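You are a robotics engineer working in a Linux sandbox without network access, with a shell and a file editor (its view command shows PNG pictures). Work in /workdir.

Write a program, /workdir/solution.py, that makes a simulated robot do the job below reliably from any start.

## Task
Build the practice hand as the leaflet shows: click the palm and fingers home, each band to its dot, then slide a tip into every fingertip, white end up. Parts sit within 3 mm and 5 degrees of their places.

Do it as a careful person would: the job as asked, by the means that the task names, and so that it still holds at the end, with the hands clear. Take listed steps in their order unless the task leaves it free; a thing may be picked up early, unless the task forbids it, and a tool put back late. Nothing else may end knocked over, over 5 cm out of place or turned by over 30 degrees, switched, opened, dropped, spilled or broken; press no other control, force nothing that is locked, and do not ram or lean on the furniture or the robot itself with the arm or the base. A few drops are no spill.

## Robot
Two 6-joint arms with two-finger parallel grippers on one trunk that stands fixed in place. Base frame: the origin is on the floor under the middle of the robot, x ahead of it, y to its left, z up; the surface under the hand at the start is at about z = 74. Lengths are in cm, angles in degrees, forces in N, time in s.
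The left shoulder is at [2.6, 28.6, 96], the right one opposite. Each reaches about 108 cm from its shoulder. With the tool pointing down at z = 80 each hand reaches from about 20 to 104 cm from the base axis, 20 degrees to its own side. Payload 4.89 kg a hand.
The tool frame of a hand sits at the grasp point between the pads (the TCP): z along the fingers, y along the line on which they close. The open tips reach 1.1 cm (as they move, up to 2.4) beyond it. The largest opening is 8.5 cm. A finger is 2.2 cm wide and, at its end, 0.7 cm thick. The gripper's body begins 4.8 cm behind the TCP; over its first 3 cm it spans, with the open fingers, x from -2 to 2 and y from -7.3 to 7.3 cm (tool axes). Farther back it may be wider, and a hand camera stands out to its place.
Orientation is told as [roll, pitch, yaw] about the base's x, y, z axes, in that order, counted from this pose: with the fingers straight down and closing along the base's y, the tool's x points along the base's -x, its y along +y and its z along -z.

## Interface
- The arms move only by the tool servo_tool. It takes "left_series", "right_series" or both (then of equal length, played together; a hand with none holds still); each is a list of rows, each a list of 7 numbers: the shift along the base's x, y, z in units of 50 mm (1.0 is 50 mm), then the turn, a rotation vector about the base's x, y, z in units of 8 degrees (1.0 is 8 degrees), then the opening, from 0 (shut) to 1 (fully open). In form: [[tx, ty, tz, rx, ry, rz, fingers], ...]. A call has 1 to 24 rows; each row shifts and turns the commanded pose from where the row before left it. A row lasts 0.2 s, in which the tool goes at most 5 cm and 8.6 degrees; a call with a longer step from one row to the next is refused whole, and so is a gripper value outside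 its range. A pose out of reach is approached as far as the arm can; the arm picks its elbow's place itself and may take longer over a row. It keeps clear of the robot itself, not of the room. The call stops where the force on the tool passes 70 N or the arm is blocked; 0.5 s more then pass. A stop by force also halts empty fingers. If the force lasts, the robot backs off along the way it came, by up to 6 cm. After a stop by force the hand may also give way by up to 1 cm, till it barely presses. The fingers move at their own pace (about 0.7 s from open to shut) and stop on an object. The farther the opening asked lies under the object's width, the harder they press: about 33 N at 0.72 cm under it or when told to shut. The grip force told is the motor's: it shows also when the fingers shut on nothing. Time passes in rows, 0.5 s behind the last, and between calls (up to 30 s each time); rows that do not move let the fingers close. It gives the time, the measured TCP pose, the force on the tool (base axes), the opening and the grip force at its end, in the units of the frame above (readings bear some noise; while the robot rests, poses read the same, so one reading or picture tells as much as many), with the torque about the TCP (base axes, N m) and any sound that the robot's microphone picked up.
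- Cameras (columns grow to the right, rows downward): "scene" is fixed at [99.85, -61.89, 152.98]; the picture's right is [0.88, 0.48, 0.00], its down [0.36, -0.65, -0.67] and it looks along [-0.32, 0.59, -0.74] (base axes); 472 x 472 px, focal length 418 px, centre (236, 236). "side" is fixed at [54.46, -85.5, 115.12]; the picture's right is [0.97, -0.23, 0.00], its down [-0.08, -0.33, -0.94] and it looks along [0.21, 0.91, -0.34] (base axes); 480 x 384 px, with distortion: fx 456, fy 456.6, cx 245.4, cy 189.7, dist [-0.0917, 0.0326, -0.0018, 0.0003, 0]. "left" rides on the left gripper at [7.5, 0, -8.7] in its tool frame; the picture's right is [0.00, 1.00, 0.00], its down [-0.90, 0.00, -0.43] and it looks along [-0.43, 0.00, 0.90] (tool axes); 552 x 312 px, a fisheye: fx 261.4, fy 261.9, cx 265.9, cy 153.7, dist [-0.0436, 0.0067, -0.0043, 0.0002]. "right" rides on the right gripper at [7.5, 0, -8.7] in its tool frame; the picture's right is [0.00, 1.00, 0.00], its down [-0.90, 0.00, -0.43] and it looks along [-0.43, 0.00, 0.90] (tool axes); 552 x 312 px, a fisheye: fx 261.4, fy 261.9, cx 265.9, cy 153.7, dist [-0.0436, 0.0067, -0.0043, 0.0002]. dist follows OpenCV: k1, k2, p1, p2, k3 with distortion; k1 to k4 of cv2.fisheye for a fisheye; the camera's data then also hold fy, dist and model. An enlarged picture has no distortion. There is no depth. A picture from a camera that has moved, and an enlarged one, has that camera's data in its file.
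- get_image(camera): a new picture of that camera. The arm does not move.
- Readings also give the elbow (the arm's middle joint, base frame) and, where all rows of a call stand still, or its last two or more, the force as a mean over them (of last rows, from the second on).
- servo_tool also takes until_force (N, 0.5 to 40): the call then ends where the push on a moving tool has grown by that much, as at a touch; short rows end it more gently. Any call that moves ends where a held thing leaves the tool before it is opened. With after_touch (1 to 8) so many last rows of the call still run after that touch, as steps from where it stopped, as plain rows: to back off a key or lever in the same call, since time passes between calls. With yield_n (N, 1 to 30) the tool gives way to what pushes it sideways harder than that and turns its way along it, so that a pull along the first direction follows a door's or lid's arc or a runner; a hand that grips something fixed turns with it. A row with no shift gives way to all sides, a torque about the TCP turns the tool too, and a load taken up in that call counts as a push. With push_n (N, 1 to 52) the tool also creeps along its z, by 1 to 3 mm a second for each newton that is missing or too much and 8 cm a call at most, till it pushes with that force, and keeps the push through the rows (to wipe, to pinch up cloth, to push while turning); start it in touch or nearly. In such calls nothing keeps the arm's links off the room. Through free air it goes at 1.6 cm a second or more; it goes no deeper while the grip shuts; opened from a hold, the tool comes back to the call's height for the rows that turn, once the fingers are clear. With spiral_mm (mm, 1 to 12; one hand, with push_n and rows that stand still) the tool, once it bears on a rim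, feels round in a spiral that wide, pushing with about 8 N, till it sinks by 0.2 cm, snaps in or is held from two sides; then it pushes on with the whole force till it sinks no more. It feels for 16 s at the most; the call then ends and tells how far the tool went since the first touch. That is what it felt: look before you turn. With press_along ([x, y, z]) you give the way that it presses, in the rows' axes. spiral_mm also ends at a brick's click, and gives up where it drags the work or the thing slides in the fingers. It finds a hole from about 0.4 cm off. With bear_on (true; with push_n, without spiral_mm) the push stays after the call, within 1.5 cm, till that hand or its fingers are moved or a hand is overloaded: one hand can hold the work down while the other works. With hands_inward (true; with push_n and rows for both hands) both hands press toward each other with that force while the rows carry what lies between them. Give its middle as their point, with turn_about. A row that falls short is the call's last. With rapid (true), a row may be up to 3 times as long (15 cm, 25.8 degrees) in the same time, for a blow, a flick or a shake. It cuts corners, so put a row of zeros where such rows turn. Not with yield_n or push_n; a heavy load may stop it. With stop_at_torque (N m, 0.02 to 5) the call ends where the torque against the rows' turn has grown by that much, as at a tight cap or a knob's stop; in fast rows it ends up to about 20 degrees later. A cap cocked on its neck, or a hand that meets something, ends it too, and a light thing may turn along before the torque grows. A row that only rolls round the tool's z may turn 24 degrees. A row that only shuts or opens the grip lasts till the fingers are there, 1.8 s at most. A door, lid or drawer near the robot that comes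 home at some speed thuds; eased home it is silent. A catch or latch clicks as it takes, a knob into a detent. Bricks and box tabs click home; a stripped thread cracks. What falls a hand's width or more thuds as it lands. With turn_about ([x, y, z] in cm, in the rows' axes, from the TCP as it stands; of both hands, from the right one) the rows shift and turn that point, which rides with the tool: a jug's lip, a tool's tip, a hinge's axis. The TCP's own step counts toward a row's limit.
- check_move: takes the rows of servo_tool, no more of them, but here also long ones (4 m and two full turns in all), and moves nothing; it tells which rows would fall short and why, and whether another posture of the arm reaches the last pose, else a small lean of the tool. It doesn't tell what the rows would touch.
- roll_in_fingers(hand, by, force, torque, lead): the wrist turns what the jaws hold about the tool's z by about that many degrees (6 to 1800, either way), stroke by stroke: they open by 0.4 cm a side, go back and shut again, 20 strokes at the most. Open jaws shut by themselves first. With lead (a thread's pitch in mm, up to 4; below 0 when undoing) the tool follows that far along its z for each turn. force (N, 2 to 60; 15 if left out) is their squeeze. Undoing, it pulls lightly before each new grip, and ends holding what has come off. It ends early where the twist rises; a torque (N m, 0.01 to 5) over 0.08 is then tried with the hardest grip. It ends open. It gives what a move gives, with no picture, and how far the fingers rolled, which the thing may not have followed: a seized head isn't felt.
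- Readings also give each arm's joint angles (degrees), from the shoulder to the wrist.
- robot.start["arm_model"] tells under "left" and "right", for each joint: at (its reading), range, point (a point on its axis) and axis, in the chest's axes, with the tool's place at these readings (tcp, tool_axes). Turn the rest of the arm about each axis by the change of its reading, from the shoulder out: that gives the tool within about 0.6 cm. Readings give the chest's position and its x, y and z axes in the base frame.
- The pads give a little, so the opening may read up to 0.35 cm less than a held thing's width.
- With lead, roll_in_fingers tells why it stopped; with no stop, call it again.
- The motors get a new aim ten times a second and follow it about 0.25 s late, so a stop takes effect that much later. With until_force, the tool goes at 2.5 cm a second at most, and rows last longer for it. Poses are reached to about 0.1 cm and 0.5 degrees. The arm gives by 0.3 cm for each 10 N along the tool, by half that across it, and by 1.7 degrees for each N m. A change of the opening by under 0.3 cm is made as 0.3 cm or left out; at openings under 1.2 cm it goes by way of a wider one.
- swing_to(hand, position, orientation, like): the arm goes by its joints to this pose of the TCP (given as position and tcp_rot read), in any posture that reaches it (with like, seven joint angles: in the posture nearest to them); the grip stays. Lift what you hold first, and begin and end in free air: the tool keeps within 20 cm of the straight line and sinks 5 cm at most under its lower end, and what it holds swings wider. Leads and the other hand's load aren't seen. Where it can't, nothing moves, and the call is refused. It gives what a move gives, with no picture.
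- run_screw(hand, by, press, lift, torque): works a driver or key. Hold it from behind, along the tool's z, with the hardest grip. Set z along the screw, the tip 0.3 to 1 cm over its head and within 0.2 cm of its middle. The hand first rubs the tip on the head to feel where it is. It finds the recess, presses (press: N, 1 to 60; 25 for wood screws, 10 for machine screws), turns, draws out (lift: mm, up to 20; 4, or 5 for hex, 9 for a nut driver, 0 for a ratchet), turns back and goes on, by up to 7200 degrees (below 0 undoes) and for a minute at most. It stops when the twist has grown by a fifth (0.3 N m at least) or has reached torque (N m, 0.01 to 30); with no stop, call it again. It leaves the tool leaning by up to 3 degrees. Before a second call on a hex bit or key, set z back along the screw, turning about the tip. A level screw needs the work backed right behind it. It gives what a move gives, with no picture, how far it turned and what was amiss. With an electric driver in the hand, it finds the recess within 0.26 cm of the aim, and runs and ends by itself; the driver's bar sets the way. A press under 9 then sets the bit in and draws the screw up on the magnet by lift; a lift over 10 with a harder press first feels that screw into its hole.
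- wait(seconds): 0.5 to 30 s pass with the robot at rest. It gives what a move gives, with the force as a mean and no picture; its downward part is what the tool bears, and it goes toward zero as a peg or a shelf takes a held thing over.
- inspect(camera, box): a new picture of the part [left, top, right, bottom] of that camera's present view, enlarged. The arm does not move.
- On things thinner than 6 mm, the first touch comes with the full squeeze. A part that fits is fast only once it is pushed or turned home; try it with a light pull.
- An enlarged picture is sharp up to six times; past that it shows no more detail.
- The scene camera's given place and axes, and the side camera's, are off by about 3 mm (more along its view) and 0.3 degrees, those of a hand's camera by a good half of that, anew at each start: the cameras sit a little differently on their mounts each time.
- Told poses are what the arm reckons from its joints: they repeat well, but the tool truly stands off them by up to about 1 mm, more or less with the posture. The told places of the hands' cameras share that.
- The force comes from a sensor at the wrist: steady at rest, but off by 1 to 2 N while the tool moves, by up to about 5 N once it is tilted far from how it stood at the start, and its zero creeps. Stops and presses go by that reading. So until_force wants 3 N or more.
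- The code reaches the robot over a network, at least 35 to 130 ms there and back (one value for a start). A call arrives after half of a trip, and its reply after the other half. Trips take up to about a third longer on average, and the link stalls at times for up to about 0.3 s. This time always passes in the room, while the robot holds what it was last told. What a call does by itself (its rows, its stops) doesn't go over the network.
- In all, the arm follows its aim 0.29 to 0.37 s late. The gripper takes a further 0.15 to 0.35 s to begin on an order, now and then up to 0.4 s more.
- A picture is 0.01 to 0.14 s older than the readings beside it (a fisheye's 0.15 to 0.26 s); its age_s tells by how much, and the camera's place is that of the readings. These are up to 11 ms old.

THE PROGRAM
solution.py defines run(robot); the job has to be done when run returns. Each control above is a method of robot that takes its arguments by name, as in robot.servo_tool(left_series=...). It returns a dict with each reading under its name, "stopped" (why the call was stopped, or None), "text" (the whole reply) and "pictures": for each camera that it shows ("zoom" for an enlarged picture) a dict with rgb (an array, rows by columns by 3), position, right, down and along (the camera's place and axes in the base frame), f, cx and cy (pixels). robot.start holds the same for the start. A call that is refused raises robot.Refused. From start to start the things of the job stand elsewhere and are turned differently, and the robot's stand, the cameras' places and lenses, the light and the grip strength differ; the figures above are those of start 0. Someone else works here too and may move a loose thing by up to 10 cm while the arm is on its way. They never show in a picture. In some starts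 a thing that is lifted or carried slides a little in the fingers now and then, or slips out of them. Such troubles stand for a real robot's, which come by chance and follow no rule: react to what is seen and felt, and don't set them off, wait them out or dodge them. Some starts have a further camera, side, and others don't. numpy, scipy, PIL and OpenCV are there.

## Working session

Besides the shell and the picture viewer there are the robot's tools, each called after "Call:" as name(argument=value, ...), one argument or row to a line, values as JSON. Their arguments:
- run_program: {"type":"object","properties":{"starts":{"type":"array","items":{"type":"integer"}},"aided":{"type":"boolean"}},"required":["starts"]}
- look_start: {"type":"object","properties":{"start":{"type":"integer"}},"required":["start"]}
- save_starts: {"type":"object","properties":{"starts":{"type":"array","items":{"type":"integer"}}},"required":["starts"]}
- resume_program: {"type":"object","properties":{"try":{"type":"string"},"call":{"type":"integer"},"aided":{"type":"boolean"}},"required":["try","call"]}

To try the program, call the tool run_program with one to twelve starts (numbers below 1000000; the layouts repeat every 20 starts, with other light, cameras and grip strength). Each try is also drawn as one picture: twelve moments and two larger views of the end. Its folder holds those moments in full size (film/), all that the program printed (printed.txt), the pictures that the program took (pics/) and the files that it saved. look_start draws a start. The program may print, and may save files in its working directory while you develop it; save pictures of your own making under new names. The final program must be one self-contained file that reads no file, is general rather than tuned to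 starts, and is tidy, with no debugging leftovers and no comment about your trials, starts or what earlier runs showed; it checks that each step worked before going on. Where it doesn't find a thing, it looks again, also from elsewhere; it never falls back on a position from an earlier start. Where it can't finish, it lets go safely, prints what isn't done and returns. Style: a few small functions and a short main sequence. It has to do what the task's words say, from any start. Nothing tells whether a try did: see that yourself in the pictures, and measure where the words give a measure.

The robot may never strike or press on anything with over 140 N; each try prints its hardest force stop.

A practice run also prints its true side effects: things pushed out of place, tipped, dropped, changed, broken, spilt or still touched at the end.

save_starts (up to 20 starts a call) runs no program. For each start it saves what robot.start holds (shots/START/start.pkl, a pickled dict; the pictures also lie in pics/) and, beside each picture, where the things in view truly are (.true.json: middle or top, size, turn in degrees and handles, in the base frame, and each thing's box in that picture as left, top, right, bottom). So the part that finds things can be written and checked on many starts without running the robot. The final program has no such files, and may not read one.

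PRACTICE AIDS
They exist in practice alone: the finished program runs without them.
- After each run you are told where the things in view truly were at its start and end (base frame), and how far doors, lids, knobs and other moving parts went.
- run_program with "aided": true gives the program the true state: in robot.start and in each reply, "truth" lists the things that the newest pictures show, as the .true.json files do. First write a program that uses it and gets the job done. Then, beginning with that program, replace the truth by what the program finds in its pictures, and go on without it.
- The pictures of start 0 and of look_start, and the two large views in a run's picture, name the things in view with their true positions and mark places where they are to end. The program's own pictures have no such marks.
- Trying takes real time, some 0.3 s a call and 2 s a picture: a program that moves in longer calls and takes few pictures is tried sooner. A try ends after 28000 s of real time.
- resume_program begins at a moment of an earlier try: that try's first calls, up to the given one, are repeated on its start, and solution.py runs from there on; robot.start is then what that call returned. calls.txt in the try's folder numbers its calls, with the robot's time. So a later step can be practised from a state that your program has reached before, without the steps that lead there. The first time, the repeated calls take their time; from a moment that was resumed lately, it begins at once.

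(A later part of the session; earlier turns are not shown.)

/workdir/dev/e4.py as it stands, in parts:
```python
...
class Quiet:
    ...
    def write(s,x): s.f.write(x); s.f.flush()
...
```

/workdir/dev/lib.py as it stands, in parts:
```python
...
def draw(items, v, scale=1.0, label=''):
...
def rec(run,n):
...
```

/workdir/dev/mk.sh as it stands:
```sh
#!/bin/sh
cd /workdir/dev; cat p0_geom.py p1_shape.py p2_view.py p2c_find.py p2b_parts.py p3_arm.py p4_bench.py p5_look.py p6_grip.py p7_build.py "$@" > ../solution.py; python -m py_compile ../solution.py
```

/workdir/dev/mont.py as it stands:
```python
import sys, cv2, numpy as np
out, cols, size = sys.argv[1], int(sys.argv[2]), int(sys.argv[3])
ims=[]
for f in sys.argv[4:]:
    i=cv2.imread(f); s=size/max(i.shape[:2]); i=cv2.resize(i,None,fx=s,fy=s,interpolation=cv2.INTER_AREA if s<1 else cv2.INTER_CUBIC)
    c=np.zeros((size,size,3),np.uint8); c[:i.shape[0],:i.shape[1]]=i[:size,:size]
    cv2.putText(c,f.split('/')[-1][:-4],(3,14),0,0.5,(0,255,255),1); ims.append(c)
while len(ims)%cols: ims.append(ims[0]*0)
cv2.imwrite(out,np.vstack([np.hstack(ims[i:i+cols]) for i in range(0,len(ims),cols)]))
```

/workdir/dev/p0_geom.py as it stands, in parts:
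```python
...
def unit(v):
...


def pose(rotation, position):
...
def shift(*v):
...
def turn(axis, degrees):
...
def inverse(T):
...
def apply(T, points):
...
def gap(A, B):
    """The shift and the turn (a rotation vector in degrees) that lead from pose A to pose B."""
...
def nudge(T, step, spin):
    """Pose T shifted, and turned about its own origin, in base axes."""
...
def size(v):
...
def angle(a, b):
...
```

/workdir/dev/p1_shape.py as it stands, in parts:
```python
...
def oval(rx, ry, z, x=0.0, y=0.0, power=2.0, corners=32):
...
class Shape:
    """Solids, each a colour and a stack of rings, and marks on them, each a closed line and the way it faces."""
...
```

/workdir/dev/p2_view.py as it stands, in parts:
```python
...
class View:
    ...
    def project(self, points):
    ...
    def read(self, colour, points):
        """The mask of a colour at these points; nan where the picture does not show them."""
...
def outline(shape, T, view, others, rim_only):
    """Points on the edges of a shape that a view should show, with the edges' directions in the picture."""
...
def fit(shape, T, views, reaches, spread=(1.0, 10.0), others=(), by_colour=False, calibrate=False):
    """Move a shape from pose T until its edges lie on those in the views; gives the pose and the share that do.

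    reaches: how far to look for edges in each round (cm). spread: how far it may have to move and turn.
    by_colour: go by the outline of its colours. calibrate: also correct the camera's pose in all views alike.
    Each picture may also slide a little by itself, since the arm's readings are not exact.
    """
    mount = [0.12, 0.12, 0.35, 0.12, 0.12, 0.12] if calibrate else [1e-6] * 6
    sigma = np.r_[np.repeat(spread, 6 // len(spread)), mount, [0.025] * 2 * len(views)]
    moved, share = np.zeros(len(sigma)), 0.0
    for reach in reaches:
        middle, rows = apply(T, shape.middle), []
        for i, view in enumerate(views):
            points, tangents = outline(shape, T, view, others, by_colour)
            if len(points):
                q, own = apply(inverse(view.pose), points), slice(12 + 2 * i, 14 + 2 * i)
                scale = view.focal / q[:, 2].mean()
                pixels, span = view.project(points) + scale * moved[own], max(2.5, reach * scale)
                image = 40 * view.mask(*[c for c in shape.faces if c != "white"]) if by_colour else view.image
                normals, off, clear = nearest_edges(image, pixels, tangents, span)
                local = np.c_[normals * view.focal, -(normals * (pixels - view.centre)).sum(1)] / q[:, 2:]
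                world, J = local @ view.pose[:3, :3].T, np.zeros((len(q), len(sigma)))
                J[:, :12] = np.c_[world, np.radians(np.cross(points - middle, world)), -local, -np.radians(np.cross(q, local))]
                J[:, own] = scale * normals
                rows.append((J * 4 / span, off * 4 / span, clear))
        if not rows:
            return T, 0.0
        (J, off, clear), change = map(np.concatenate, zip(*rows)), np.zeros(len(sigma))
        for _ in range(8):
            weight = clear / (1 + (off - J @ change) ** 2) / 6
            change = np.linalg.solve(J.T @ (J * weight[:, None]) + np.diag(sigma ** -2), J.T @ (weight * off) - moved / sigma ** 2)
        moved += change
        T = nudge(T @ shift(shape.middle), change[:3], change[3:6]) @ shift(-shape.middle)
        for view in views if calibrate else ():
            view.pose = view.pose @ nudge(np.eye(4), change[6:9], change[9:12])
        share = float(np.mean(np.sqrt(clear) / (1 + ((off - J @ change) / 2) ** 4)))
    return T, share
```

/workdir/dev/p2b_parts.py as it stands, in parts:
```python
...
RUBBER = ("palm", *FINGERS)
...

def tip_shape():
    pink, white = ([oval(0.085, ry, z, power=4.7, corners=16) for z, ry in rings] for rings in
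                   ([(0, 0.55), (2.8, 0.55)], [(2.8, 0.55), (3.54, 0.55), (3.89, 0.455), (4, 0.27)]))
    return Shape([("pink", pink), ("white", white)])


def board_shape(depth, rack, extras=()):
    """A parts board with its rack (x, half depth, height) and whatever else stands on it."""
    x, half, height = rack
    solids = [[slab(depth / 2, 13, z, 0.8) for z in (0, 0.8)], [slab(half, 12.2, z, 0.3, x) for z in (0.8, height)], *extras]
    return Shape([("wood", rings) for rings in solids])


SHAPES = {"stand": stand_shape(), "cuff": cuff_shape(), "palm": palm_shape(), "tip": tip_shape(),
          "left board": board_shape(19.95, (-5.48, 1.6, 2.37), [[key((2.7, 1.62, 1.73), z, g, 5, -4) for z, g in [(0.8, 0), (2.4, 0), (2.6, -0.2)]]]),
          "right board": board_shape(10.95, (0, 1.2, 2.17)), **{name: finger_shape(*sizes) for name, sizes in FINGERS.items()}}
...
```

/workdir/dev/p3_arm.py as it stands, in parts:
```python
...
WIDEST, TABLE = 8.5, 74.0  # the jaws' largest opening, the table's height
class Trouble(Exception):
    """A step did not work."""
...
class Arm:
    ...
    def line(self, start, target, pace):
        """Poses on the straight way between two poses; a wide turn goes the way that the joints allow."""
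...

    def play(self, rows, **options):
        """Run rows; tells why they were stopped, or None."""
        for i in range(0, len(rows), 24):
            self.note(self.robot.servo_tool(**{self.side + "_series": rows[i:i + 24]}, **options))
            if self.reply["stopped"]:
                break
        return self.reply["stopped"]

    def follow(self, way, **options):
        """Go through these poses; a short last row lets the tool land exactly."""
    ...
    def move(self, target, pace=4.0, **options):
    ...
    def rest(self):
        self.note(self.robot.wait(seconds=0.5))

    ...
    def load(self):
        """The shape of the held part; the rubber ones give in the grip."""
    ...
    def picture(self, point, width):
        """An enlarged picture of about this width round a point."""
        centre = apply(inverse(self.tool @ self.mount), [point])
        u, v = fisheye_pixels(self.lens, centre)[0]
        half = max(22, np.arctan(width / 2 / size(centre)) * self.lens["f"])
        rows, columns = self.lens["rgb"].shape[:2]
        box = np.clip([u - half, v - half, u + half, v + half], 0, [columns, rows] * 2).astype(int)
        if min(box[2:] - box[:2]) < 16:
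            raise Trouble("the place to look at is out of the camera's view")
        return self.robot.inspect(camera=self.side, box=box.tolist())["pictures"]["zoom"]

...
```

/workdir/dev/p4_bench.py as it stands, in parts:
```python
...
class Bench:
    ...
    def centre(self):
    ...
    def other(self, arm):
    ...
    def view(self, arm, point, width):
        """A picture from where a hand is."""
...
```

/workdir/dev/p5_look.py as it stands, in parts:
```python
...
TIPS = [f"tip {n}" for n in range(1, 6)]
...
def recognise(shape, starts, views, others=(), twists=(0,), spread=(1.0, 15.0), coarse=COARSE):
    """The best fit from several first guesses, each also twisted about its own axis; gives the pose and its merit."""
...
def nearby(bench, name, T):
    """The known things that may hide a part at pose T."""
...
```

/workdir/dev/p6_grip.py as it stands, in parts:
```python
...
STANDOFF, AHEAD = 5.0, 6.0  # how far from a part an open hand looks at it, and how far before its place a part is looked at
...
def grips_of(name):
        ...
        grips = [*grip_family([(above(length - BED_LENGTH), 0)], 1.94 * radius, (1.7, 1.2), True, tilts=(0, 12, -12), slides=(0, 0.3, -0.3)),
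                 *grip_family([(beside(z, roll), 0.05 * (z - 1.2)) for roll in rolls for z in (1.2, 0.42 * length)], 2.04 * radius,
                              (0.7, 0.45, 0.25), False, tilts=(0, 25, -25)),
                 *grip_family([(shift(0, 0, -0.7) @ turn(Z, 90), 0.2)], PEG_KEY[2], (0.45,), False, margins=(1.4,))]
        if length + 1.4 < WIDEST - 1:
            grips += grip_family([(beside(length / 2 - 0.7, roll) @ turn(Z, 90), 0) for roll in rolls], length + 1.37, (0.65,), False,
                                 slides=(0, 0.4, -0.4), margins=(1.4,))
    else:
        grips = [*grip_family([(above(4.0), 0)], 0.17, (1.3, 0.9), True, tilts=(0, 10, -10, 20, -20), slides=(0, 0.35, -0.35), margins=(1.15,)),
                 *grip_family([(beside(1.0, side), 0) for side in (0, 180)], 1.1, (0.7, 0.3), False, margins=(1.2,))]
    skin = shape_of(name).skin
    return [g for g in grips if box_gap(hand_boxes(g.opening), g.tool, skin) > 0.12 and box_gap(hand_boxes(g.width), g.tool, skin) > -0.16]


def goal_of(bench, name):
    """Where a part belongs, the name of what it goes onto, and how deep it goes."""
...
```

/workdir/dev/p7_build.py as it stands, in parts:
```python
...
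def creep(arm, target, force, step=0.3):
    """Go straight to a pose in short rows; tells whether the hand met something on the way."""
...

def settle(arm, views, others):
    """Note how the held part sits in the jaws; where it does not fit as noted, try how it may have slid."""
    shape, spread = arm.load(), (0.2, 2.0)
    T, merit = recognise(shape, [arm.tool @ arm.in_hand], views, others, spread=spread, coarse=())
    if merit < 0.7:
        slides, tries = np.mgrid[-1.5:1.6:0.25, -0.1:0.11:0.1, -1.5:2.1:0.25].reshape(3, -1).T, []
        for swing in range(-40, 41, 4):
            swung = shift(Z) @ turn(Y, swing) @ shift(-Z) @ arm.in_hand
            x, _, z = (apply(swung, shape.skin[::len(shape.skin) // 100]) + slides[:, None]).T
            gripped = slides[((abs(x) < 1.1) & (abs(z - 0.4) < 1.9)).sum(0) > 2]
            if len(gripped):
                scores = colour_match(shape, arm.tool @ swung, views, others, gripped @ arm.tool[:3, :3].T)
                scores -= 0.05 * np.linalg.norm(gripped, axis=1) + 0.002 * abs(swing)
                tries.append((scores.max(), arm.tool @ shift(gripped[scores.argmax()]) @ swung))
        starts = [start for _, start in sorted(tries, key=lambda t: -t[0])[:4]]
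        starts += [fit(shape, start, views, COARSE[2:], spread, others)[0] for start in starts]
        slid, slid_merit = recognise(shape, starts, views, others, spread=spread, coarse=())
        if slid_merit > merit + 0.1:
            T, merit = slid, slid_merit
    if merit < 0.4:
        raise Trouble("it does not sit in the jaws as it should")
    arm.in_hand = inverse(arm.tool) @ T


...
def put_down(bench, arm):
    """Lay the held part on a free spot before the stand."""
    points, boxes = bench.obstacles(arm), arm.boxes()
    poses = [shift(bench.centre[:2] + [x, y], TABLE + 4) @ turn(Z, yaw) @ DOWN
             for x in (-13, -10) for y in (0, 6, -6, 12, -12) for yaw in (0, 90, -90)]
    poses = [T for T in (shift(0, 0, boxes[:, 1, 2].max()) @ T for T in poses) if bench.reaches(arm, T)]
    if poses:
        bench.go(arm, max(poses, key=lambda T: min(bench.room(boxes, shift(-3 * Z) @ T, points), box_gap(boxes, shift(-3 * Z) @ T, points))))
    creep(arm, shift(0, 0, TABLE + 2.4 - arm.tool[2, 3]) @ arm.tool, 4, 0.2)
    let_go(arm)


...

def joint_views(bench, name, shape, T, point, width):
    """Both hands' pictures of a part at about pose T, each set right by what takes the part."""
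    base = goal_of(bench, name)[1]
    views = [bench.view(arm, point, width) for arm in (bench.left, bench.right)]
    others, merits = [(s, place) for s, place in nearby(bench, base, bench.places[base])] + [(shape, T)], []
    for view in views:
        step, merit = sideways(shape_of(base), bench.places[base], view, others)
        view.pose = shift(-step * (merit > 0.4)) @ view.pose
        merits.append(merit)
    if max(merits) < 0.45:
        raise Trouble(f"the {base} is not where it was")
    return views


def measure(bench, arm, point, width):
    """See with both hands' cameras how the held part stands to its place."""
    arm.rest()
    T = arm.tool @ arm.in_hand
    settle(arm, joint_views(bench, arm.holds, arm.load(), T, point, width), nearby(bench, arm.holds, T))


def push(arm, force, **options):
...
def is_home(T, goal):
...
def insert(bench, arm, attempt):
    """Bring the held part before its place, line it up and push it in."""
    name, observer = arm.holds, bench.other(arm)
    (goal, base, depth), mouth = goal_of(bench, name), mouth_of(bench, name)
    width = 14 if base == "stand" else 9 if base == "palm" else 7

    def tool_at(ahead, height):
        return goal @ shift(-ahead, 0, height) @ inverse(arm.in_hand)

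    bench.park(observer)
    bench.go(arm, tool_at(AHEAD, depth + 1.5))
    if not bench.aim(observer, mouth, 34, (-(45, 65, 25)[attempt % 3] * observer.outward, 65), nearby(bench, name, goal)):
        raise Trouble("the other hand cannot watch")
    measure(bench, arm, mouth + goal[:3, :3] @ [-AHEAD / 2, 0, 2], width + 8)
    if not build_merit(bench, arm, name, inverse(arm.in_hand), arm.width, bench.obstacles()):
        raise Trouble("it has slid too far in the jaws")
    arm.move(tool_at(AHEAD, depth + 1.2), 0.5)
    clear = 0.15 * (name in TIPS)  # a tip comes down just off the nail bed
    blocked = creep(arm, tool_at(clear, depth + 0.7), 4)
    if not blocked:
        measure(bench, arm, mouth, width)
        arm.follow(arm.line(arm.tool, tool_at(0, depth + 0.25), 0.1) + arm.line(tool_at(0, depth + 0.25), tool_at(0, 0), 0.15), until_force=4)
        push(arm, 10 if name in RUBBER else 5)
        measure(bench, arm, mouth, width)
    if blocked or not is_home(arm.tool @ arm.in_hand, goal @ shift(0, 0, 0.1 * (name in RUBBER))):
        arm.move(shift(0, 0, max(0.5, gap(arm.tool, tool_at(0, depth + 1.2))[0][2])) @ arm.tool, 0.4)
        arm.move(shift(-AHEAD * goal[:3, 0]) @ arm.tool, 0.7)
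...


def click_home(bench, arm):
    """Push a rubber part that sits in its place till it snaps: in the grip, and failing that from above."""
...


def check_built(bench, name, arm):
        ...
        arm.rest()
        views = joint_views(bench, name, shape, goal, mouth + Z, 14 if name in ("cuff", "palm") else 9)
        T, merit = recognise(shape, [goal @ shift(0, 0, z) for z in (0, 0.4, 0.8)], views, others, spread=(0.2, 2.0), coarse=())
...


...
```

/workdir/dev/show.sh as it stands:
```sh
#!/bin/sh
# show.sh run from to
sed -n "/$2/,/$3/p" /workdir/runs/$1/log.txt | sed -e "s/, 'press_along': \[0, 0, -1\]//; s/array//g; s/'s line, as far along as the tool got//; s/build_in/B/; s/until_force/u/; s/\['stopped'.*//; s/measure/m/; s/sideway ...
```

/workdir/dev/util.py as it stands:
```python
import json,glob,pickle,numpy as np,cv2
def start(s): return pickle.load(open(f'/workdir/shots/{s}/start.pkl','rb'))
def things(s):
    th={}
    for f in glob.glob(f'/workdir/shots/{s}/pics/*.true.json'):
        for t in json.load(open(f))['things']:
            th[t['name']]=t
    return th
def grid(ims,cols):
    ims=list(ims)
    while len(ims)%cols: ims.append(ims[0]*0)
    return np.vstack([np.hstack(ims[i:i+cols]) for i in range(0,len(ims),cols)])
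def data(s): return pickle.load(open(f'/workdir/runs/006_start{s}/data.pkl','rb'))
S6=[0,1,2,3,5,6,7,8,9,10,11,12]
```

View /workdir/v/a.png

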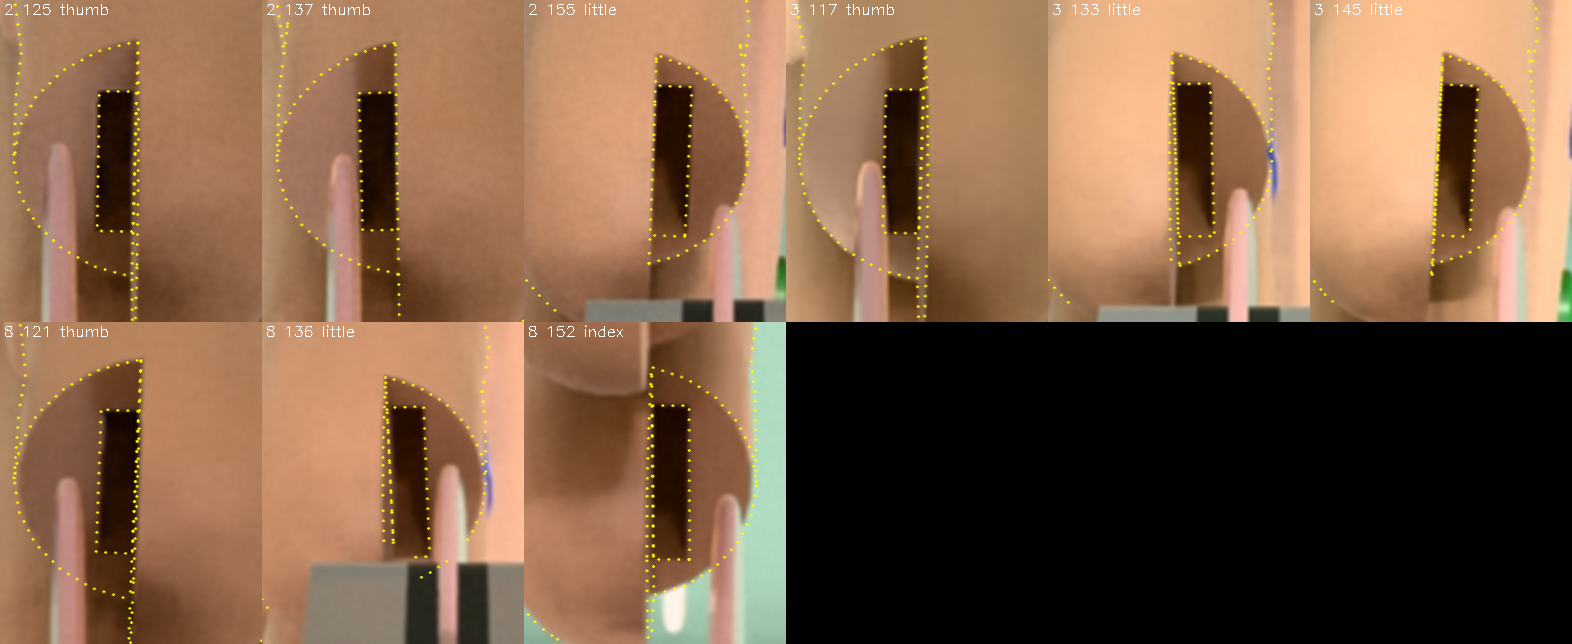

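```bash
cd /workdir/dev; python - <<'EOF'
s=open('p2_view.py').read()
s=s.replace("reaches: how far to look for edges in each round (cm). spread: how far it may have to move and turn.",
"reaches: how far to look for edges in each round (cm). spread: how far it may have to move and turn, in its own axes.")
s=s.replace("""                world, J = local @ view.pose[:3, :3].T, np.zeros((len(q), len(sigma)))
                J[:, :12] = np.c_[world, np.radians(np.cross(points - middle, world)), -local, -np.radians(np.cross(q, local))]
""","""                pull, lever = local @ view.pose[:3, :3].T @ T[:3, :3], apply(inverse(T), points) - shape.middle
                J = np.zeros((len(q), len(sigma)))
                J[:, :12] = np.c_[pull, np.radians(np.cross(lever, pull)), -local, -np.radians(np.cross(q, local))]
""")
s=s.replace("        middle, rows = apply(T, shape.middle), []\n","        rows = []\n")
s=s.replace("T = nudge(T @ shift(shape.middle), change[:3], change[3:6]) @ shift(-shape.middle)","T = T @ nudge(shift(shape.middle), change[:3], change[3:6]) @ shift(-shape.middle)")
open('p2_view.py','w').write(s)

s=open('p7_build.py').read()
s=s.replace('''def settle(arm, views, others):
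    """Note how the held part sits in the jaws; where it does not fit as noted, try how it may have slid."""
    shape, spread = arm.load(), (0.2, 2.0)
    T, merit''','''def flat_in_jaws(arm, view):
    """The pose in the hand of a plate that is held by its faces: midway between the dark pads in the hand's own view."""
    lattice = np.mgrid[1.1:1.2, -0.9:0.9:0.005, 0.5:2.1:0.2].T[:, :, 0]
    pixels = view.project(apply(arm.tool, lattice)).astype(np.float32)
    slope = np.gradient(cv2.remap(cv2.GaussianBlur(view.image, (0, 0), 1), pixels, None, cv2.INTER_CUBIC).mean((0, 2)))
    apart = round((arm.opening + 0.26) / 0.005)
    y = lattice[0, (np.minimum(slope[:-apart], 0) * np.maximum(slope[apart:], 0)).argmin() + apart // 2, 1]
    normal, up = np.sign(arm.in_hand[1, 0]) * Y, unit(arm.in_hand[:3, 2] * [1, 0, 1])
    return pose(np.array([normal, np.cross(up, normal), up]).T, [arm.in_hand[0, 3], y, arm.in_hand[2, 3]])


def settle(arm, views, others):
    """Note how the held part sits in the jaws (the hand's own view comes first); if need be, try how it may have slid."""
    shape, spread = arm.load(), (0.2, 2.0)
    if arm.width < 0.5:
        arm.in_hand, spread = flat_in_jaws(arm, views[0]), (0.003, 0.2, 0.2, 2.0, 0.02, 0.02)
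    T, merit''')
s=s.replace("np.mgrid[-1.5:1.6:0.25, -0.1:0.11:0.1, -1.5:2.1:0.25]","np.mgrid[-1.5:1.6:0.2, 0:1, -1.5:2.1:0.2]")
s=s.replace('''def joint_views(bench, name, shape, T, point, width):
    """Both hands' pictures of a part at about pose T, each set right by what takes the part."""
    base = goal_of(bench, name)[1]
    views = [bench.view(arm, point, width) for arm in (bench.left, bench.right)]
    others, merits = [(s, place) for s, place in nearby(bench, base, bench.places[base])] + [(shape, T)], []
''','''def joint_views(bench, arm, name, shape, T, point, width):
    """This hand's and the other's picture of a part at about pose T, each set right by what takes the part."""
    base = goal_of(bench, name)[1]
    views = [bench.view(a, point, width) for a in (arm, bench.other(arm))]
    others, merits = nearby(bench, base, bench.places[base]) + [(shape, T)], []
''')
s=s.replace("joint_views(bench, arm.holds,","joint_views(bench, arm, arm.holds,").replace("joint_views(bench, name, shape, goal","joint_views(bench, arm, name, shape, goal")
a=s.index("    clear = 0.15 * (name in TIPS)"); b=s.index("def click_home")
s=s[:a]+'''    bed = 0.15 * (name in TIPS)  # a tip comes down just off the nail bed and then slides along it
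    blocked = creep(arm, tool_at(bed, depth + 0.7), 4)
    for lean in () if blocked else (0.3, 0.6, 0.9):
        measure(bench, arm, mouth, width)
        over, home = tool_at(-lean * bed, depth + 0.25), tool_at(-0.2 * bed, 0)
        arm.follow(arm.line(arm.tool, over, 0.1) + arm.line(over, home, 0.15), until_force=4)
        push(arm, 10 if name in RUBBER else 5)
        measure(bench, arm, mouth, width)
        if is_home(arm.tool @ arm.in_hand, goal @ shift(0, 0, 0.1 * (name in RUBBER))):
            return
        arm.move(shift(0, 0, max(0.4, gap(arm.tool, tool_at(0, depth + 0.7))[0][2])) @ arm.tool, 0.4)
        arm.move(shift(-bed * goal[:3, 0]) @ arm.tool)
    arm.move(shift(0.5 * Z - AHEAD * goal[:3, 0]) @ arm.tool, 0.7)
    raise Trouble("it does not go in")


'''+s[b:]
s=s.replace("shift(bench.centre[:2] + [x, y], TABLE + 4)","shift(bench.centre + [x, y, 4])")
open('p7_build.py','w').write(s)
s=open('p6_grip.py').read()
s=s.replace("0.17, (1.3, 0.9), True","0.17, (1.1, 0.8), True")
open('p6_grip.py','w').write(s)
s=open('p3_arm.py').read()
s=s.replace('''    def play(self, rows, **options):''','''    def call(self, control, **arguments):
        try:
            return getattr(self.robot, control)(**arguments)
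        except self.robot.Refused as refusal:
            raise Trouble(f"the robot refused: {refusal}") from refusal

    def play(self, rows, **options):''')
s=s.replace('self.robot.servo_tool(**{self.side + "_series": rows[i:i + 24]}, **options)','self.call("servo_tool", **{self.side + "_series": rows[i:i + 24]}, **options)')
s=s.replace('self.robot.wait(seconds=0.5)','self.call("wait", seconds=0.5)').replace('self.robot.inspect(camera=self.side,','self.call("inspect", camera=self.side,')
open('p3_arm.py','w').write(s)
EOF
cat > t_l.py <<'EOF'
from lib import *
import types
ims=[]
for run in ('016_start2','016_start3','016_start8'):
    L=open(f'/workdir/runs/{run}/log.txt').read().split('===== tip',1)[1].split('\n')
    for i,l in enumerate(L):
        if 'insert/measure/settle' in l and 'settle' not in L[i-1]:
            n=int(l[1:].split(']')[0]); d=rec(run,n)
            side=min(d['tools'],key=lambda k:d['tools'][k][1]); V=d['views'][::1 if side=='left' else -1]; tool,op=d['tools'][side]
            arm=types.SimpleNamespace(tool=tool,opening=op,width=.17,in_hand=inverse(tool)@d['starts'][0],load=lambda:SHAPES['tip'])
            y0=arm.in_hand[1,3]; settle(arm,V,d['others']); T=tool@arm.in_hand; m=recognise(SHAPES['tip'],[T],V,d['others'],spread=(.001,.01),coarse=())[1]
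            print(run,n,round(y0,2),arm.in_hand[:3,3],gap(d['T'],T),round(m,2))
            if V[0].focal>800:
              for v in V:
                im=v.image[...,::-1].clip(0,255).astype(np.uint8).copy()
                c=v.project(apply(T,[0,0,.9])).astype(int); im=cv2.resize(cv2.getRectSubPix(im,(65,161),(float(c[0]),float(c[1]))),None,fx=2,fy=2,interpolation=cv2.INTER_CUBIC)
                for p in v.project(outline(SHAPES['tip'],T,v,(),False)[0])[::2]: cv2.circle(im,tuple(np.round(((p-c+[32,80]+.5)*2-.5)*16).astype(int)),10,(0,255,255),-1,cv2.LINE_AA,4)
                cv2.putText(im,f"{run[9:]} {n}",(3,14),0,.5,(255,255,255),1); ims.append(im)
while len(ims)%12: ims.append(ims[0]*0)
cv2.imwrite('/workdir/v/a.png',np.vstack([np.hstack(ims[i:i+12]) for i in range(0,len(ims),12)]))
EOF
python t_l.py
```

```text
016_start2 121 0.09 [ 0.559 -0.11   5.252] (array([-0.169,  0.226,  0.154]), array([0.993, 0.729, 0.239])) 0.71
016_start2 125 0.06 [ 0.565 -0.1    5.295] (array([-0.167,  0.162,  0.105]), array([ 0.249,  0.655, -0.677])) 0.7
016_start2 129 0.07 [ 0.436 -0.125  5.481] (array([-0.15 , -0.082, -0.107]), array([-0.463,  0.531, -0.461])) 0.61
016_start2 134 0.02 [ 0.532 -0.06   5.236] (array([-0.025,  0.022,  0.029]), array([ 0.217,  0.465, -1.244])) 0.66
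016_start2 137 -0.03 [ 0.573 -0.065  5.264] (array([-0.005, -0.007, -0.001]), array([ 1.148,  0.613, -0.593])) 0.7
016_start2 140 -0.06 [ 0.576 -0.085  5.271] (array([-0.048,  0.09 , -0.023]), array([1.906, 1.132, 0.534])) 0.72
016_start2 151 -0.11 [-0.259  0.095  4.928] (array([-0.165,  0.205, -0.076]), array([-0.647,  0.715,  2.938])) 0.58
016_start2 155 -0.07 [-0.237  0.105  4.71 ] (array([-0.158,  0.159,  0.109]), array([-0.17 ,  0.359, -0.062])) 0.77
016_start2 158 -0.05 [-0.277  0.105  4.922] (array([-0.147,  0.148, -0.054]), array([0.111, 0.253, 0.194])) 0.8
016_start2 163 -0.04 [-0.117  0.046  4.654] (array([ 0.031, -0.182, -0.04 ]), array([-0.848,  0.357, -3.693])) 0.68
016_start3 114 0.05 [ 0.65  -0.03   5.431] (array([-0.002,  0.008, -0.212]), array([ 0.389, -0.258,  0.733])) 0.85
016_start3 117 -0.03 [ 0.596 -0.02   5.282] (array([-0.006, -0.009,  0.003]), array([-0.327,  0.226,  0.52 ])) 0.76
016_start3 120 -0.01 [ 0.612 -0.035  5.307] (array([-0.011, -0.013, -0.003]), array([-0.426,  0.408,  0.786])) 0.75
016_start3 129 -0.06 [-0.255  0.081  5.04 ] (array([-0.147,  0.19 ,  0.138]), array([-0.156,  0.44 , -0.897])) 0.74
016_start3 133 -0.07 [-0.262  0.055  5.061] (array([-0.128,  0.118,  0.078]), array([-0.036, -0.083,  0.26 ])) 0.85
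016_start3 136 -0.08 [-0.295  0.105  5.152] (array([-0.154,  0.149, -0.058]), array([0.233, 0.336, 0.221])) 0.84
016_start3 141 -0.05 [-0.208  0.07   5.017] (array([-0.142,  0.17 ,  0.193]), array([0.642, 0.18 , 3.187])) 0.69
016_start3 145 -0.07 [-0.243  0.085  5.445] (array([-0.181,  0.193, -0.252]), array([0.622, 0.29 , 4.271])) 0.69
016_start3 149 -0.09 [-0.218  0.08   5.211] (array([-0.205,  0.233, -0.024]), array([1.415, 0.818, 3.942])) 0.74
016_start8 117 -0.04 [ 0.432 -0.1    5.283] (array([-0.085,  0.095,  0.073]), array([1.692, 1.897, 1.144])) 0.72
016_start8 121 -0.02 [ 0.451 -0.085  5.327] (array([-0.022,  0.023,  0.002]), array([0.516, 0.837, 0.026])) 0.71
016_start8 124 -0.06 [ 0.399 -0.096  5.323] (array([ 0.012, -0.078, -0.102]), array([0.331, 0.737, 4.85 ])) 0.73
016_start8 133 0.02 [-0.33   0.04   5.037] (array([-0.021,  0.053,  0.016]), array([ 1.427,  0.421, -1.925])) 0.68
016_start8 136 0.02 [-0.28   0.01   5.092] (array([ 0.015, -0.026, -0.014]), array([-0.068,  0.115, -1.502])) 0.76
016_start8 139 0.03 [-0.288  0.025  5.089] (array([ 0.017, -0.019,  0.031]), array([ 0.075,  0.047, -0.747])) 0.88
016_start8 148 -0.08 [0.194 0.085 5.026] (array([-0.145,  0.207,  0.134]), array([0.134, 0.248, 0.364])) 0.78
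016_start8 152 -0.06 [0.311 0.06  5.233] (array([-0.173,  0.164, -0.115]), array([0.238, 0.554, 0.584])) 0.68
016_start8 155 -0.11 [0.281 0.061 5.253] (array([-0.177,  0.17 , -0.108]), array([0.723, 0.894, 0.494])) 0.76
016_start8 162 0.06 [-0.199  0.051  4.883] (array([0.027, 0.499, 0.598]), array([10.195,  0.068,  0.571])) 0.56
```

View /workdir/v/a.png

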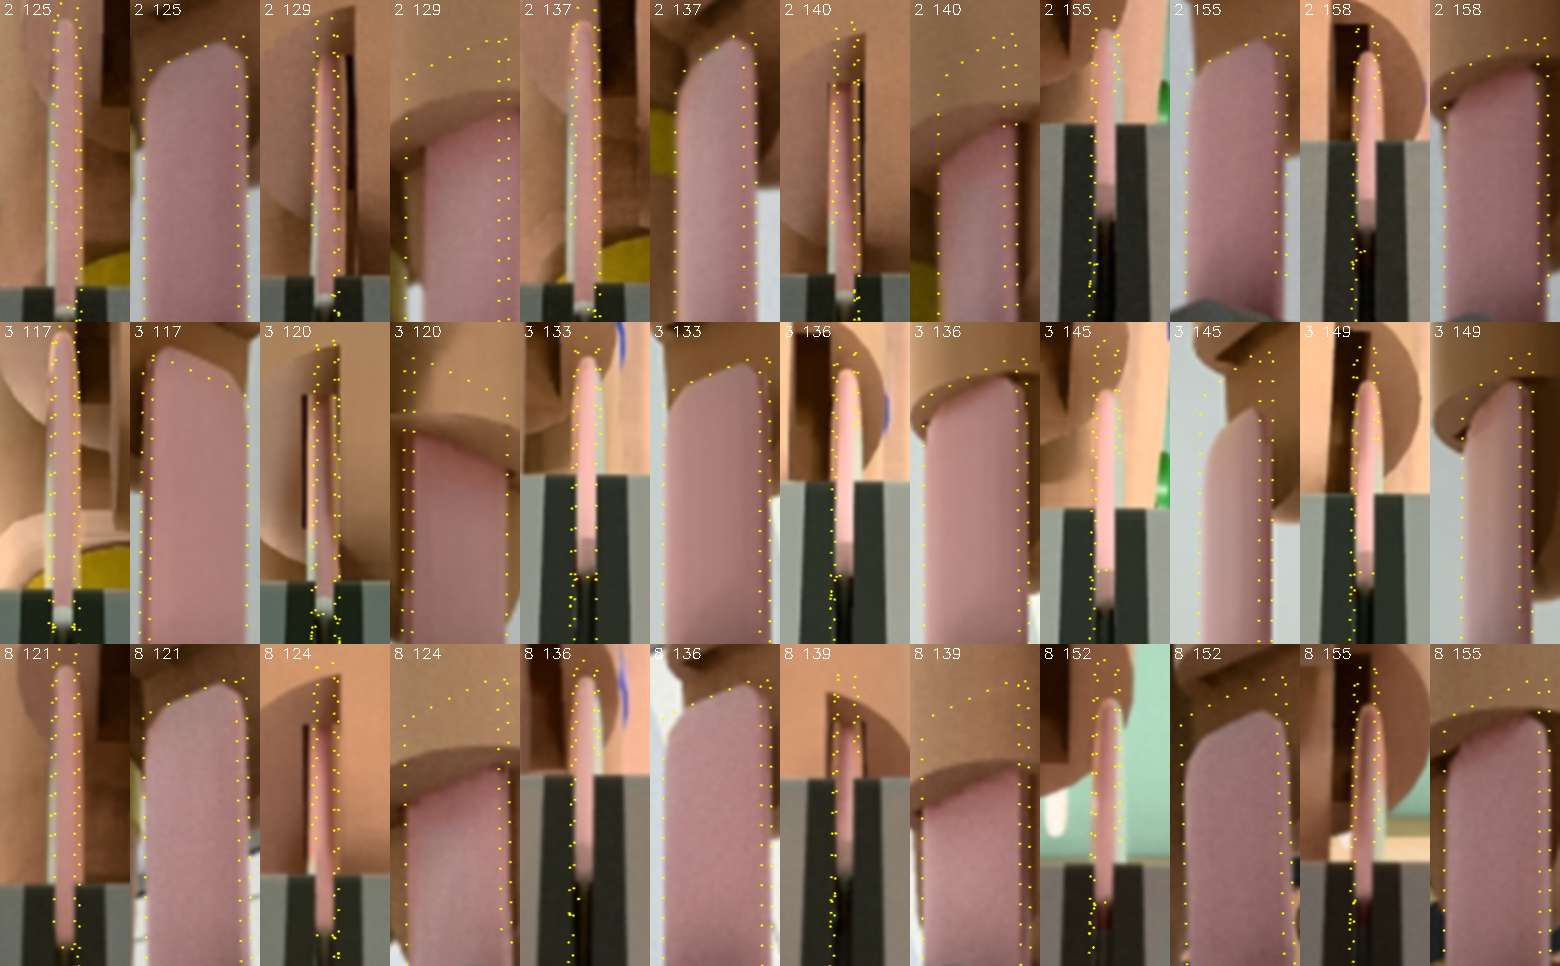

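```bash
cd /workdir/dev; cat > t_l.py <<'EOF'
from lib import *
import types
ims=[]
for run,n in (('016_start2',125),('016_start2',155),('016_start3',117),('016_start3',133),('016_start8',121),('016_start8',136)):
    d=rec(run,n)
    side=min(d['tools'],key=lambda k:d['tools'][k][1]); V=d['views'][::1 if side=='left' else -1]; tool,op=d['tools'][side]
    arm=types.SimpleNamespace(tool=tool,opening=op,width=.17,in_hand=inverse(tool)@d['starts'][0],load=lambda:SHAPES['tip'])
    settle(arm,V,d['others']); T=tool@arm.in_hand
    g=np.mgrid[0:1,0.85:-0.85:-1/150,3.4:-0.5:-1/150].T[:,:,0]
    im=cv2.remap(V[1].image,V[1].project(apply(T,g)).astype(np.float32),None,cv2.INTER_CUBIC)[...,::-1].clip(0,255).astype(np.uint8).copy()
    for y in (-.55,0,.55):
        for z in np.arange(0,3,.1): cv2.circle(im,(int((.85-y)*150),int((3.4-z)*150)),1,(0,255,255),-1)
    ims.append(im); print(V[1].focal/size(V[1].pose[:3,3]-T[:3,3]),unit(V[1].pose[:3,3]-T[:3,3]))
cv2.imwrite('/workdir/v/a.png',np.hstack(ims))
EOF
python t_l.py
```

```text
61.40634036599114 [-0.638  0.644  0.423]
61.6803324396541 [-0.637  0.648  0.416]
61.01594490417893 [-0.639 -0.641  0.426]
61.382129711422834 [-0.638  0.642  0.425]
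62.137481778225066 [-0.638  0.641  0.427]
61.81583902943984 [-0.635  0.642  0.43 ]
```

View /workdir/v/a.png

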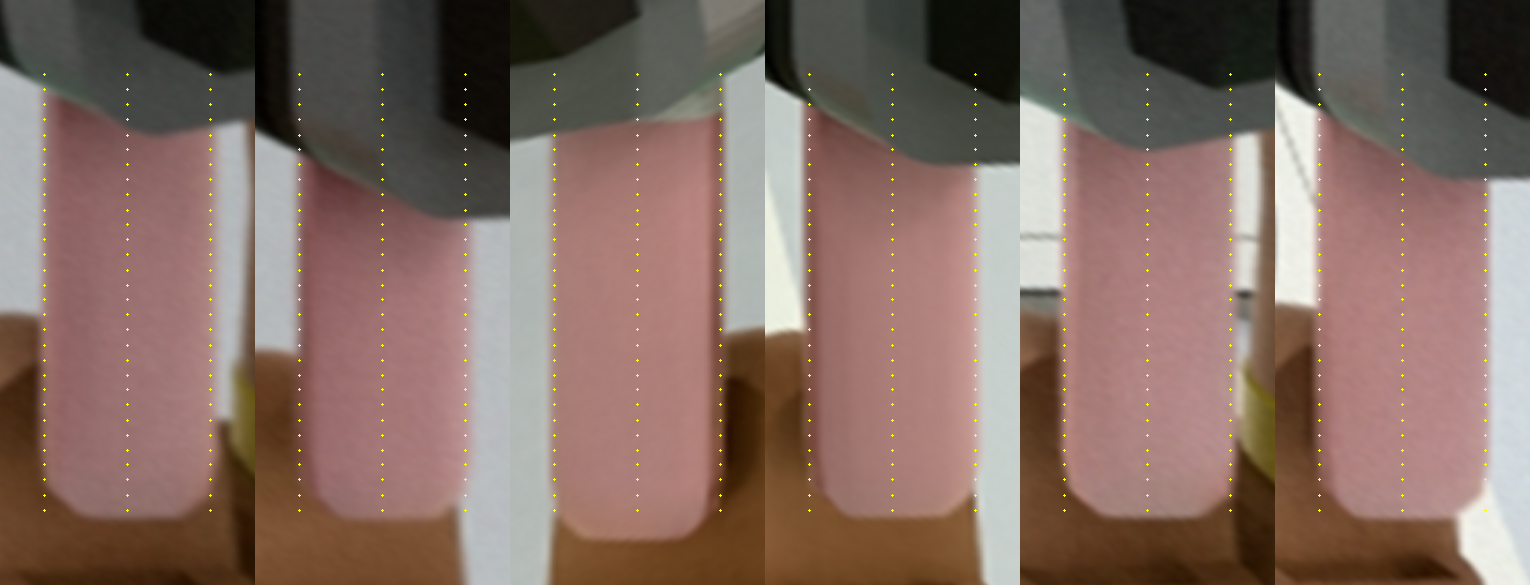

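```bash
cd /workdir/dev; python - <<'EOF'
s=open('p2b_parts.py').read()
a=s.index('def tip_shape'); b=s.index('def board_shape')
s=s[:a]+'''def tip_shape():
    def rings(*sizes):
        return [oval(0.085 * ry / 0.55, ry, z, power=3.0, corners=16) for z, ry in sizes]

    return Shape([("pink", rings((0, 0.37), (0.2, 0.55), (2.8, 0.55))),
                  ("white", rings((2.8, 0.55), (3.54, 0.55), (3.89, 0.455), (4, 0.27)))])


'''+s[b:]
open('p2b_parts.py','w').write(s)
s=open('p7_build.py').read()
s=s.replace("""    T, merit = recognise(shape, [arm.tool @ arm.in_hand], views, others, spread=spread, coarse=())
""","""    starts = [arm.tool @ arm.in_hand @ shift(0, 0, z) for z in (0, -0.3, 0.3)]
    T, merit = recognise(shape, starts, views, others, spread=spread, coarse=())
""")
s=s.replace("""        measure(bench, arm, mouth, width)
        if is_home(arm.tool @ arm.in_hand, goal @ shift(0, 0, 0.1 * (name in RUBBER))):
""","""        if size(gap(arm.tool, home)[0]) < 0.35:
""")
open('p7_build.py','w').write(s)
EOF
cat > t_l.py <<'EOF'
from lib import *
import types
ims=[]
for run in ('016_start2','016_start3','016_start8'):
    L=open(f'/workdir/runs/{run}/log.txt').read().split('===== tip',1)[1].split('\n')
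    for i,l in enumerate(L):
        if 'insert/measure/settle' in l and 'settle' not in L[i-1] and 'push' not in L[i-3]:
            n=int(l[1:].split(']')[0]); d=rec(run,n)
            side=min(d['tools'],key=lambda k:d['tools'][k][1]); V=d['views'][::1 if side=='left' else -1]; tool,op=d['tools'][side]
            arm=types.SimpleNamespace(tool=tool,opening=op,width=.17,in_hand=inverse(tool)@d['starts'][0],load=lambda:SHAPES['tip'])
            y0=arm.in_hand[1,3]; settle(arm,V,d['others']); T=tool@arm.in_hand; m=recognise(SHAPES['tip'],[T],V,d['others'],spread=(.001,.01),coarse=())[1]
            print(run,n,round(y0,2),arm.in_hand[:3,3],round(angle(arm.in_hand[:3,2],-Z),1),round(m,2))
            for v in V[1:]:
                g=np.mgrid[0:1,0.85:-0.85:-1/80,3.4:-0.7:-1/80].T[:,:,0]
                im=cv2.remap(V[1].image,V[1].project(apply(T,g)).astype(np.float32),None,cv2.INTER_CUBIC)[...,::-1].clip(0,255).astype(np.uint8).copy()
                for y in (-.55,0,.55):
                    for z in np.arange(0,3,.2): cv2.circle(im,(int((.85-y)*80),int((3.4-z)*80)),1,(0,255,255),-1)
                cv2.putText(im,f"{run[9:]} {n}",(3,14),0,.5,(255,255,255),1); ims.append(im)
while len(ims)%10: ims.append(ims[0]*0)
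cv2.imwrite('/workdir/v/a.png',np.vstack([np.hstack(ims[i:i+10]) for i in range(0,len(ims),10)]))
EOF
python t_l.py
```

```text
016_start2 121 0.09 [ 0.539 -0.11   5.286] 9.8 0.58
016_start2 125 0.06 [ 0.59  -0.1    5.301] 10.6 0.65
016_start2 134 0.02 [ 0.603 -0.06   5.128] 10.9 0.67
016_start2 137 -0.03 [ 0.602 -0.065  5.275] 10.3 0.64
016_start2 151 -0.11 [-0.215  0.095  4.744] 1.4 0.78
016_start2 155 -0.07 [-0.244  0.105  4.725] 1.3 0.78
016_start2 163 -0.04 [-0.252  0.045  4.703] 1.0 0.72
016_start3 114 0.05 [ 0.638 -0.03   5.441] 10.0 0.77
016_start3 117 -0.03 [ 0.619 -0.02   5.438] 10.2 0.75
016_start3 129 -0.06 [-0.286  0.08   5.066] 0.1 0.81
016_start3 133 -0.07 [-0.281  0.055  5.065] 0.0 0.82
016_start3 141 -0.05 [-0.33   0.07   5.036] 0.0 0.75
016_start3 145 -0.07 [-0.272  0.085  5.034] 0.2 0.78
016_start8 117 -0.04 [ 0.406 -0.1    5.327] 10.4 0.66
016_start8 121 -0.02 [ 0.464 -0.085  5.333] 10.5 0.72
016_start8 133 0.02 [-0.321  0.04   5.06 ] 0.0 0.76
016_start8 136 0.02 [-0.295  0.01   5.109] 0.0 0.75
016_start8 148 -0.08 [0.199 0.085 5.067] 0.4 0.73
016_start8 152 -0.06 [0.266 0.06  5.008] 2.4 0.76
016_start8 162 0.06 [0.083 0.05  5.016] 18.6 0.64
```

View /workdir/v/a.png

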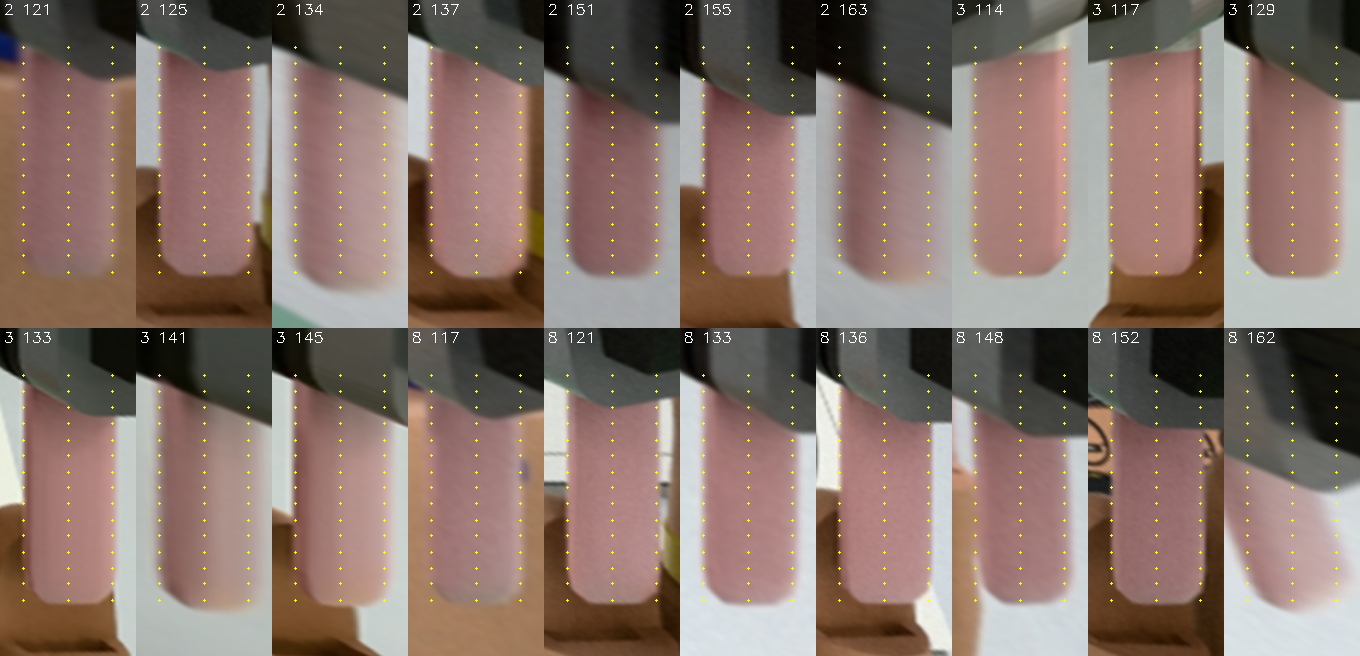

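```bash
cd /workdir/dev; ./show.sh 016_start8 "^.146" "other hand cannot" | head -30;  R=../runs/016_start8; python mont.py /workdir/v/a.png 4 400 $R/v155_0.jpg $R/v155_1.jpg $R/v157_0.jpg $R/v162_0.jpg
```

```text
[146] insert/m/sw merit 0.92 moved [ 0.1  -0.01  0.06] [0.2]
[147] insert/m/sw merit 0.87 moved [ 0.03  0.04 -0.04] [0.2]
[148] insert/m/settle merit 0.63 moved [-0.03 -0.11 -0.16] [-0.17 -0.3   0.18] [0.2]
[149] insert/m/settle merit 0.38 moved [-0.08  0.22  0.14] [ 0.06 -0.25  0.51] [0.2]
  t847 insert/creep right 20 {'u': 4} went [ 5.83  0.02 -0.67] at [72.73  2.54 99.12] F [-0.2 -0.1 -0.3] open 0.2 30.7 
[150] insert/m/sw merit 0.73 moved [0.04 0.03 0.09] [0.2]
[151] insert/m/sw merit 0.82 moved [-0.01  0.03 -0.07] [0.2]
[152] insert/m/settle merit 0.73 moved [0.04 0.01 0.04] [-2.36 -0.31 -0.22] [0.2]
  t853 insert right 19 {'u': 4} went [ 0.26 -0.12 -0.73] at [72.99  2.42 98.41] F [ 0.2 -0.3  0.5] open 0.2 30.0 stopped in row 16 (right hand): FORCE
  t855 insert/push right 8 {'push_n': 5} went [ 0.    0.   -0.01] at [72.99  2.42 98.4 ] F [-0.1 -0.3  3.9] open 0.2 30.3 
[153] insert/m/sw merit 0.74 moved [0.03 0.04 0.1 ] [0.2]
[154] insert/m/sw merit 0.90 moved [-0.01  0.06 -0.13] [0.2]
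[155] insert/m/settle merit 0.78 moved [-0.01  0.05 -0.02] [-0.65 -0.36  0.11] [0.2]
tip 3: it does not go in
[156] recover/check_hold/sw merit 0.70 moved [-0.16  0.34  0.19] [0.2]
[157] recover/check_hold/settle merit 0.23 moved [-0.04 -0.1  -0.02] [-0.47 -0.03 -0.42] [0.2]
[158] recover/check_hold/settle merit 0.64 moved [-0.07  0.01 -0.05] [0.48 0.17 0.59] [0.2]
[159] recover/follow_stand merit 0.71 moved [ 0.03 -0.01  0.  ] [ 0.   -0.   -0.21] [0.2]
[160] insert/m/sw merit 0.93 moved [ 0.08 -0.12 -0.03] [0.2]
[161] insert/m/sw merit 0.89 moved [-0.02  0.02 -0.03] [0.2]
[162] insert/m/settle merit 0.47 moved [ 0.    0.09 -0.06] [ 0.87  0.37 -0.63] [0.2]
[163] insert/m/settle merit 0.58 moved [-0.09 -0.    0.14] [-0.22  0.33 -0.56] [0.2]
tip 3: it has slid too far in the jaws
[164] recover/check_hold/sw merit 0.88 moved [-0.03 -0.08 -0.05] [0.2]
[165] recover/follow_stand merit 0.70 moved [0.01 0.03 0.01] [ 0.   -0.    0.06] [0.2]
tip 3: the other hand cannot take it
```

View /workdir/v/a.png

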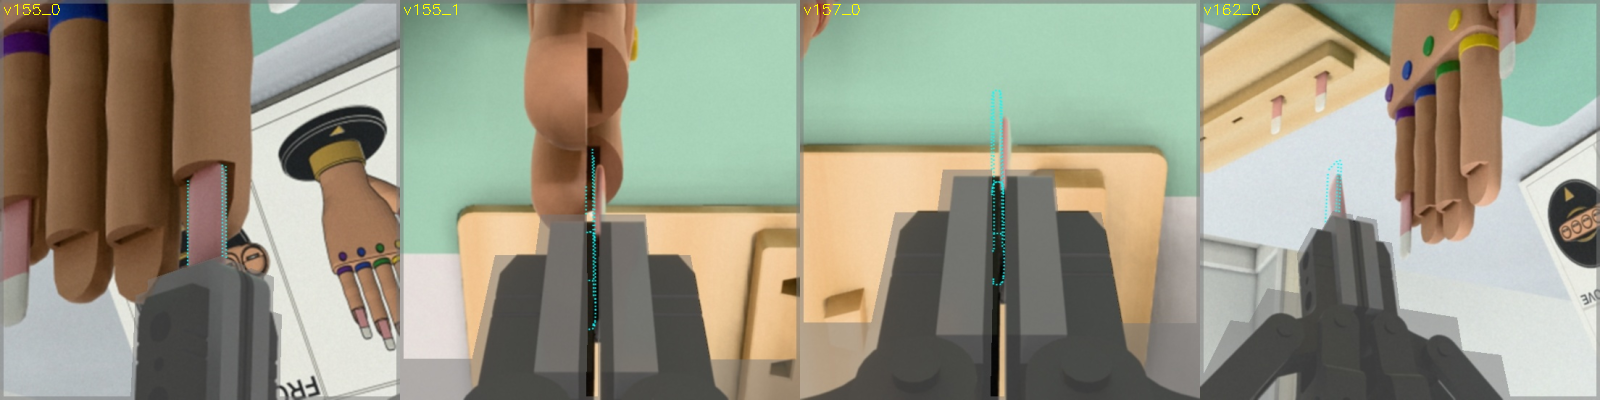

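```bash
cd /workdir/dev; cat > t_l.py <<'EOF'
from lib import *
import types
d=rec('016_start8',162); tool,op=d['tools']['right']; V=d['views'][::-1]; sh=SHAPES['tip']
d0=rec('016_start8',152); ih=inverse(d0['tools']['right'][0])@d0['T']
arm=types.SimpleNamespace(tool=tool,opening=op,width=.17,in_hand=ih,load=lambda:sh)
print(ih[:3,3]); settle(arm,V,d['others']); T=tool@arm.in_hand; print(arm.in_hand,recognise(sh,[T],V,d['others'],spread=(.001,.01),coarse=())[1], apply(arm.in_hand,sh.middle))
ims=[]
for v in V:
    c=v.project(apply(T,[0,0,1.5])).astype(int); im=draw([(sh,T)],v,4); ims.append(im[c[1]*4-240:c[1]*4+240,c[0]*4-200:c[0]*4+200])
cv2.imwrite('/workdir/v/a.png',np.hstack(ims))
EOF
python t_l.py
```

```text
[ 0.474 -0.111  5.115]
[[ 0.    -0.999 -0.048  0.225]
 [-1.    -0.    -0.     0.05 ]
 [ 0.     0.048 -0.999  5.017]
 [ 0.     0.     0.     1.   ]] 0.7117429039513687 [0.129 0.05  3.02 ]
```

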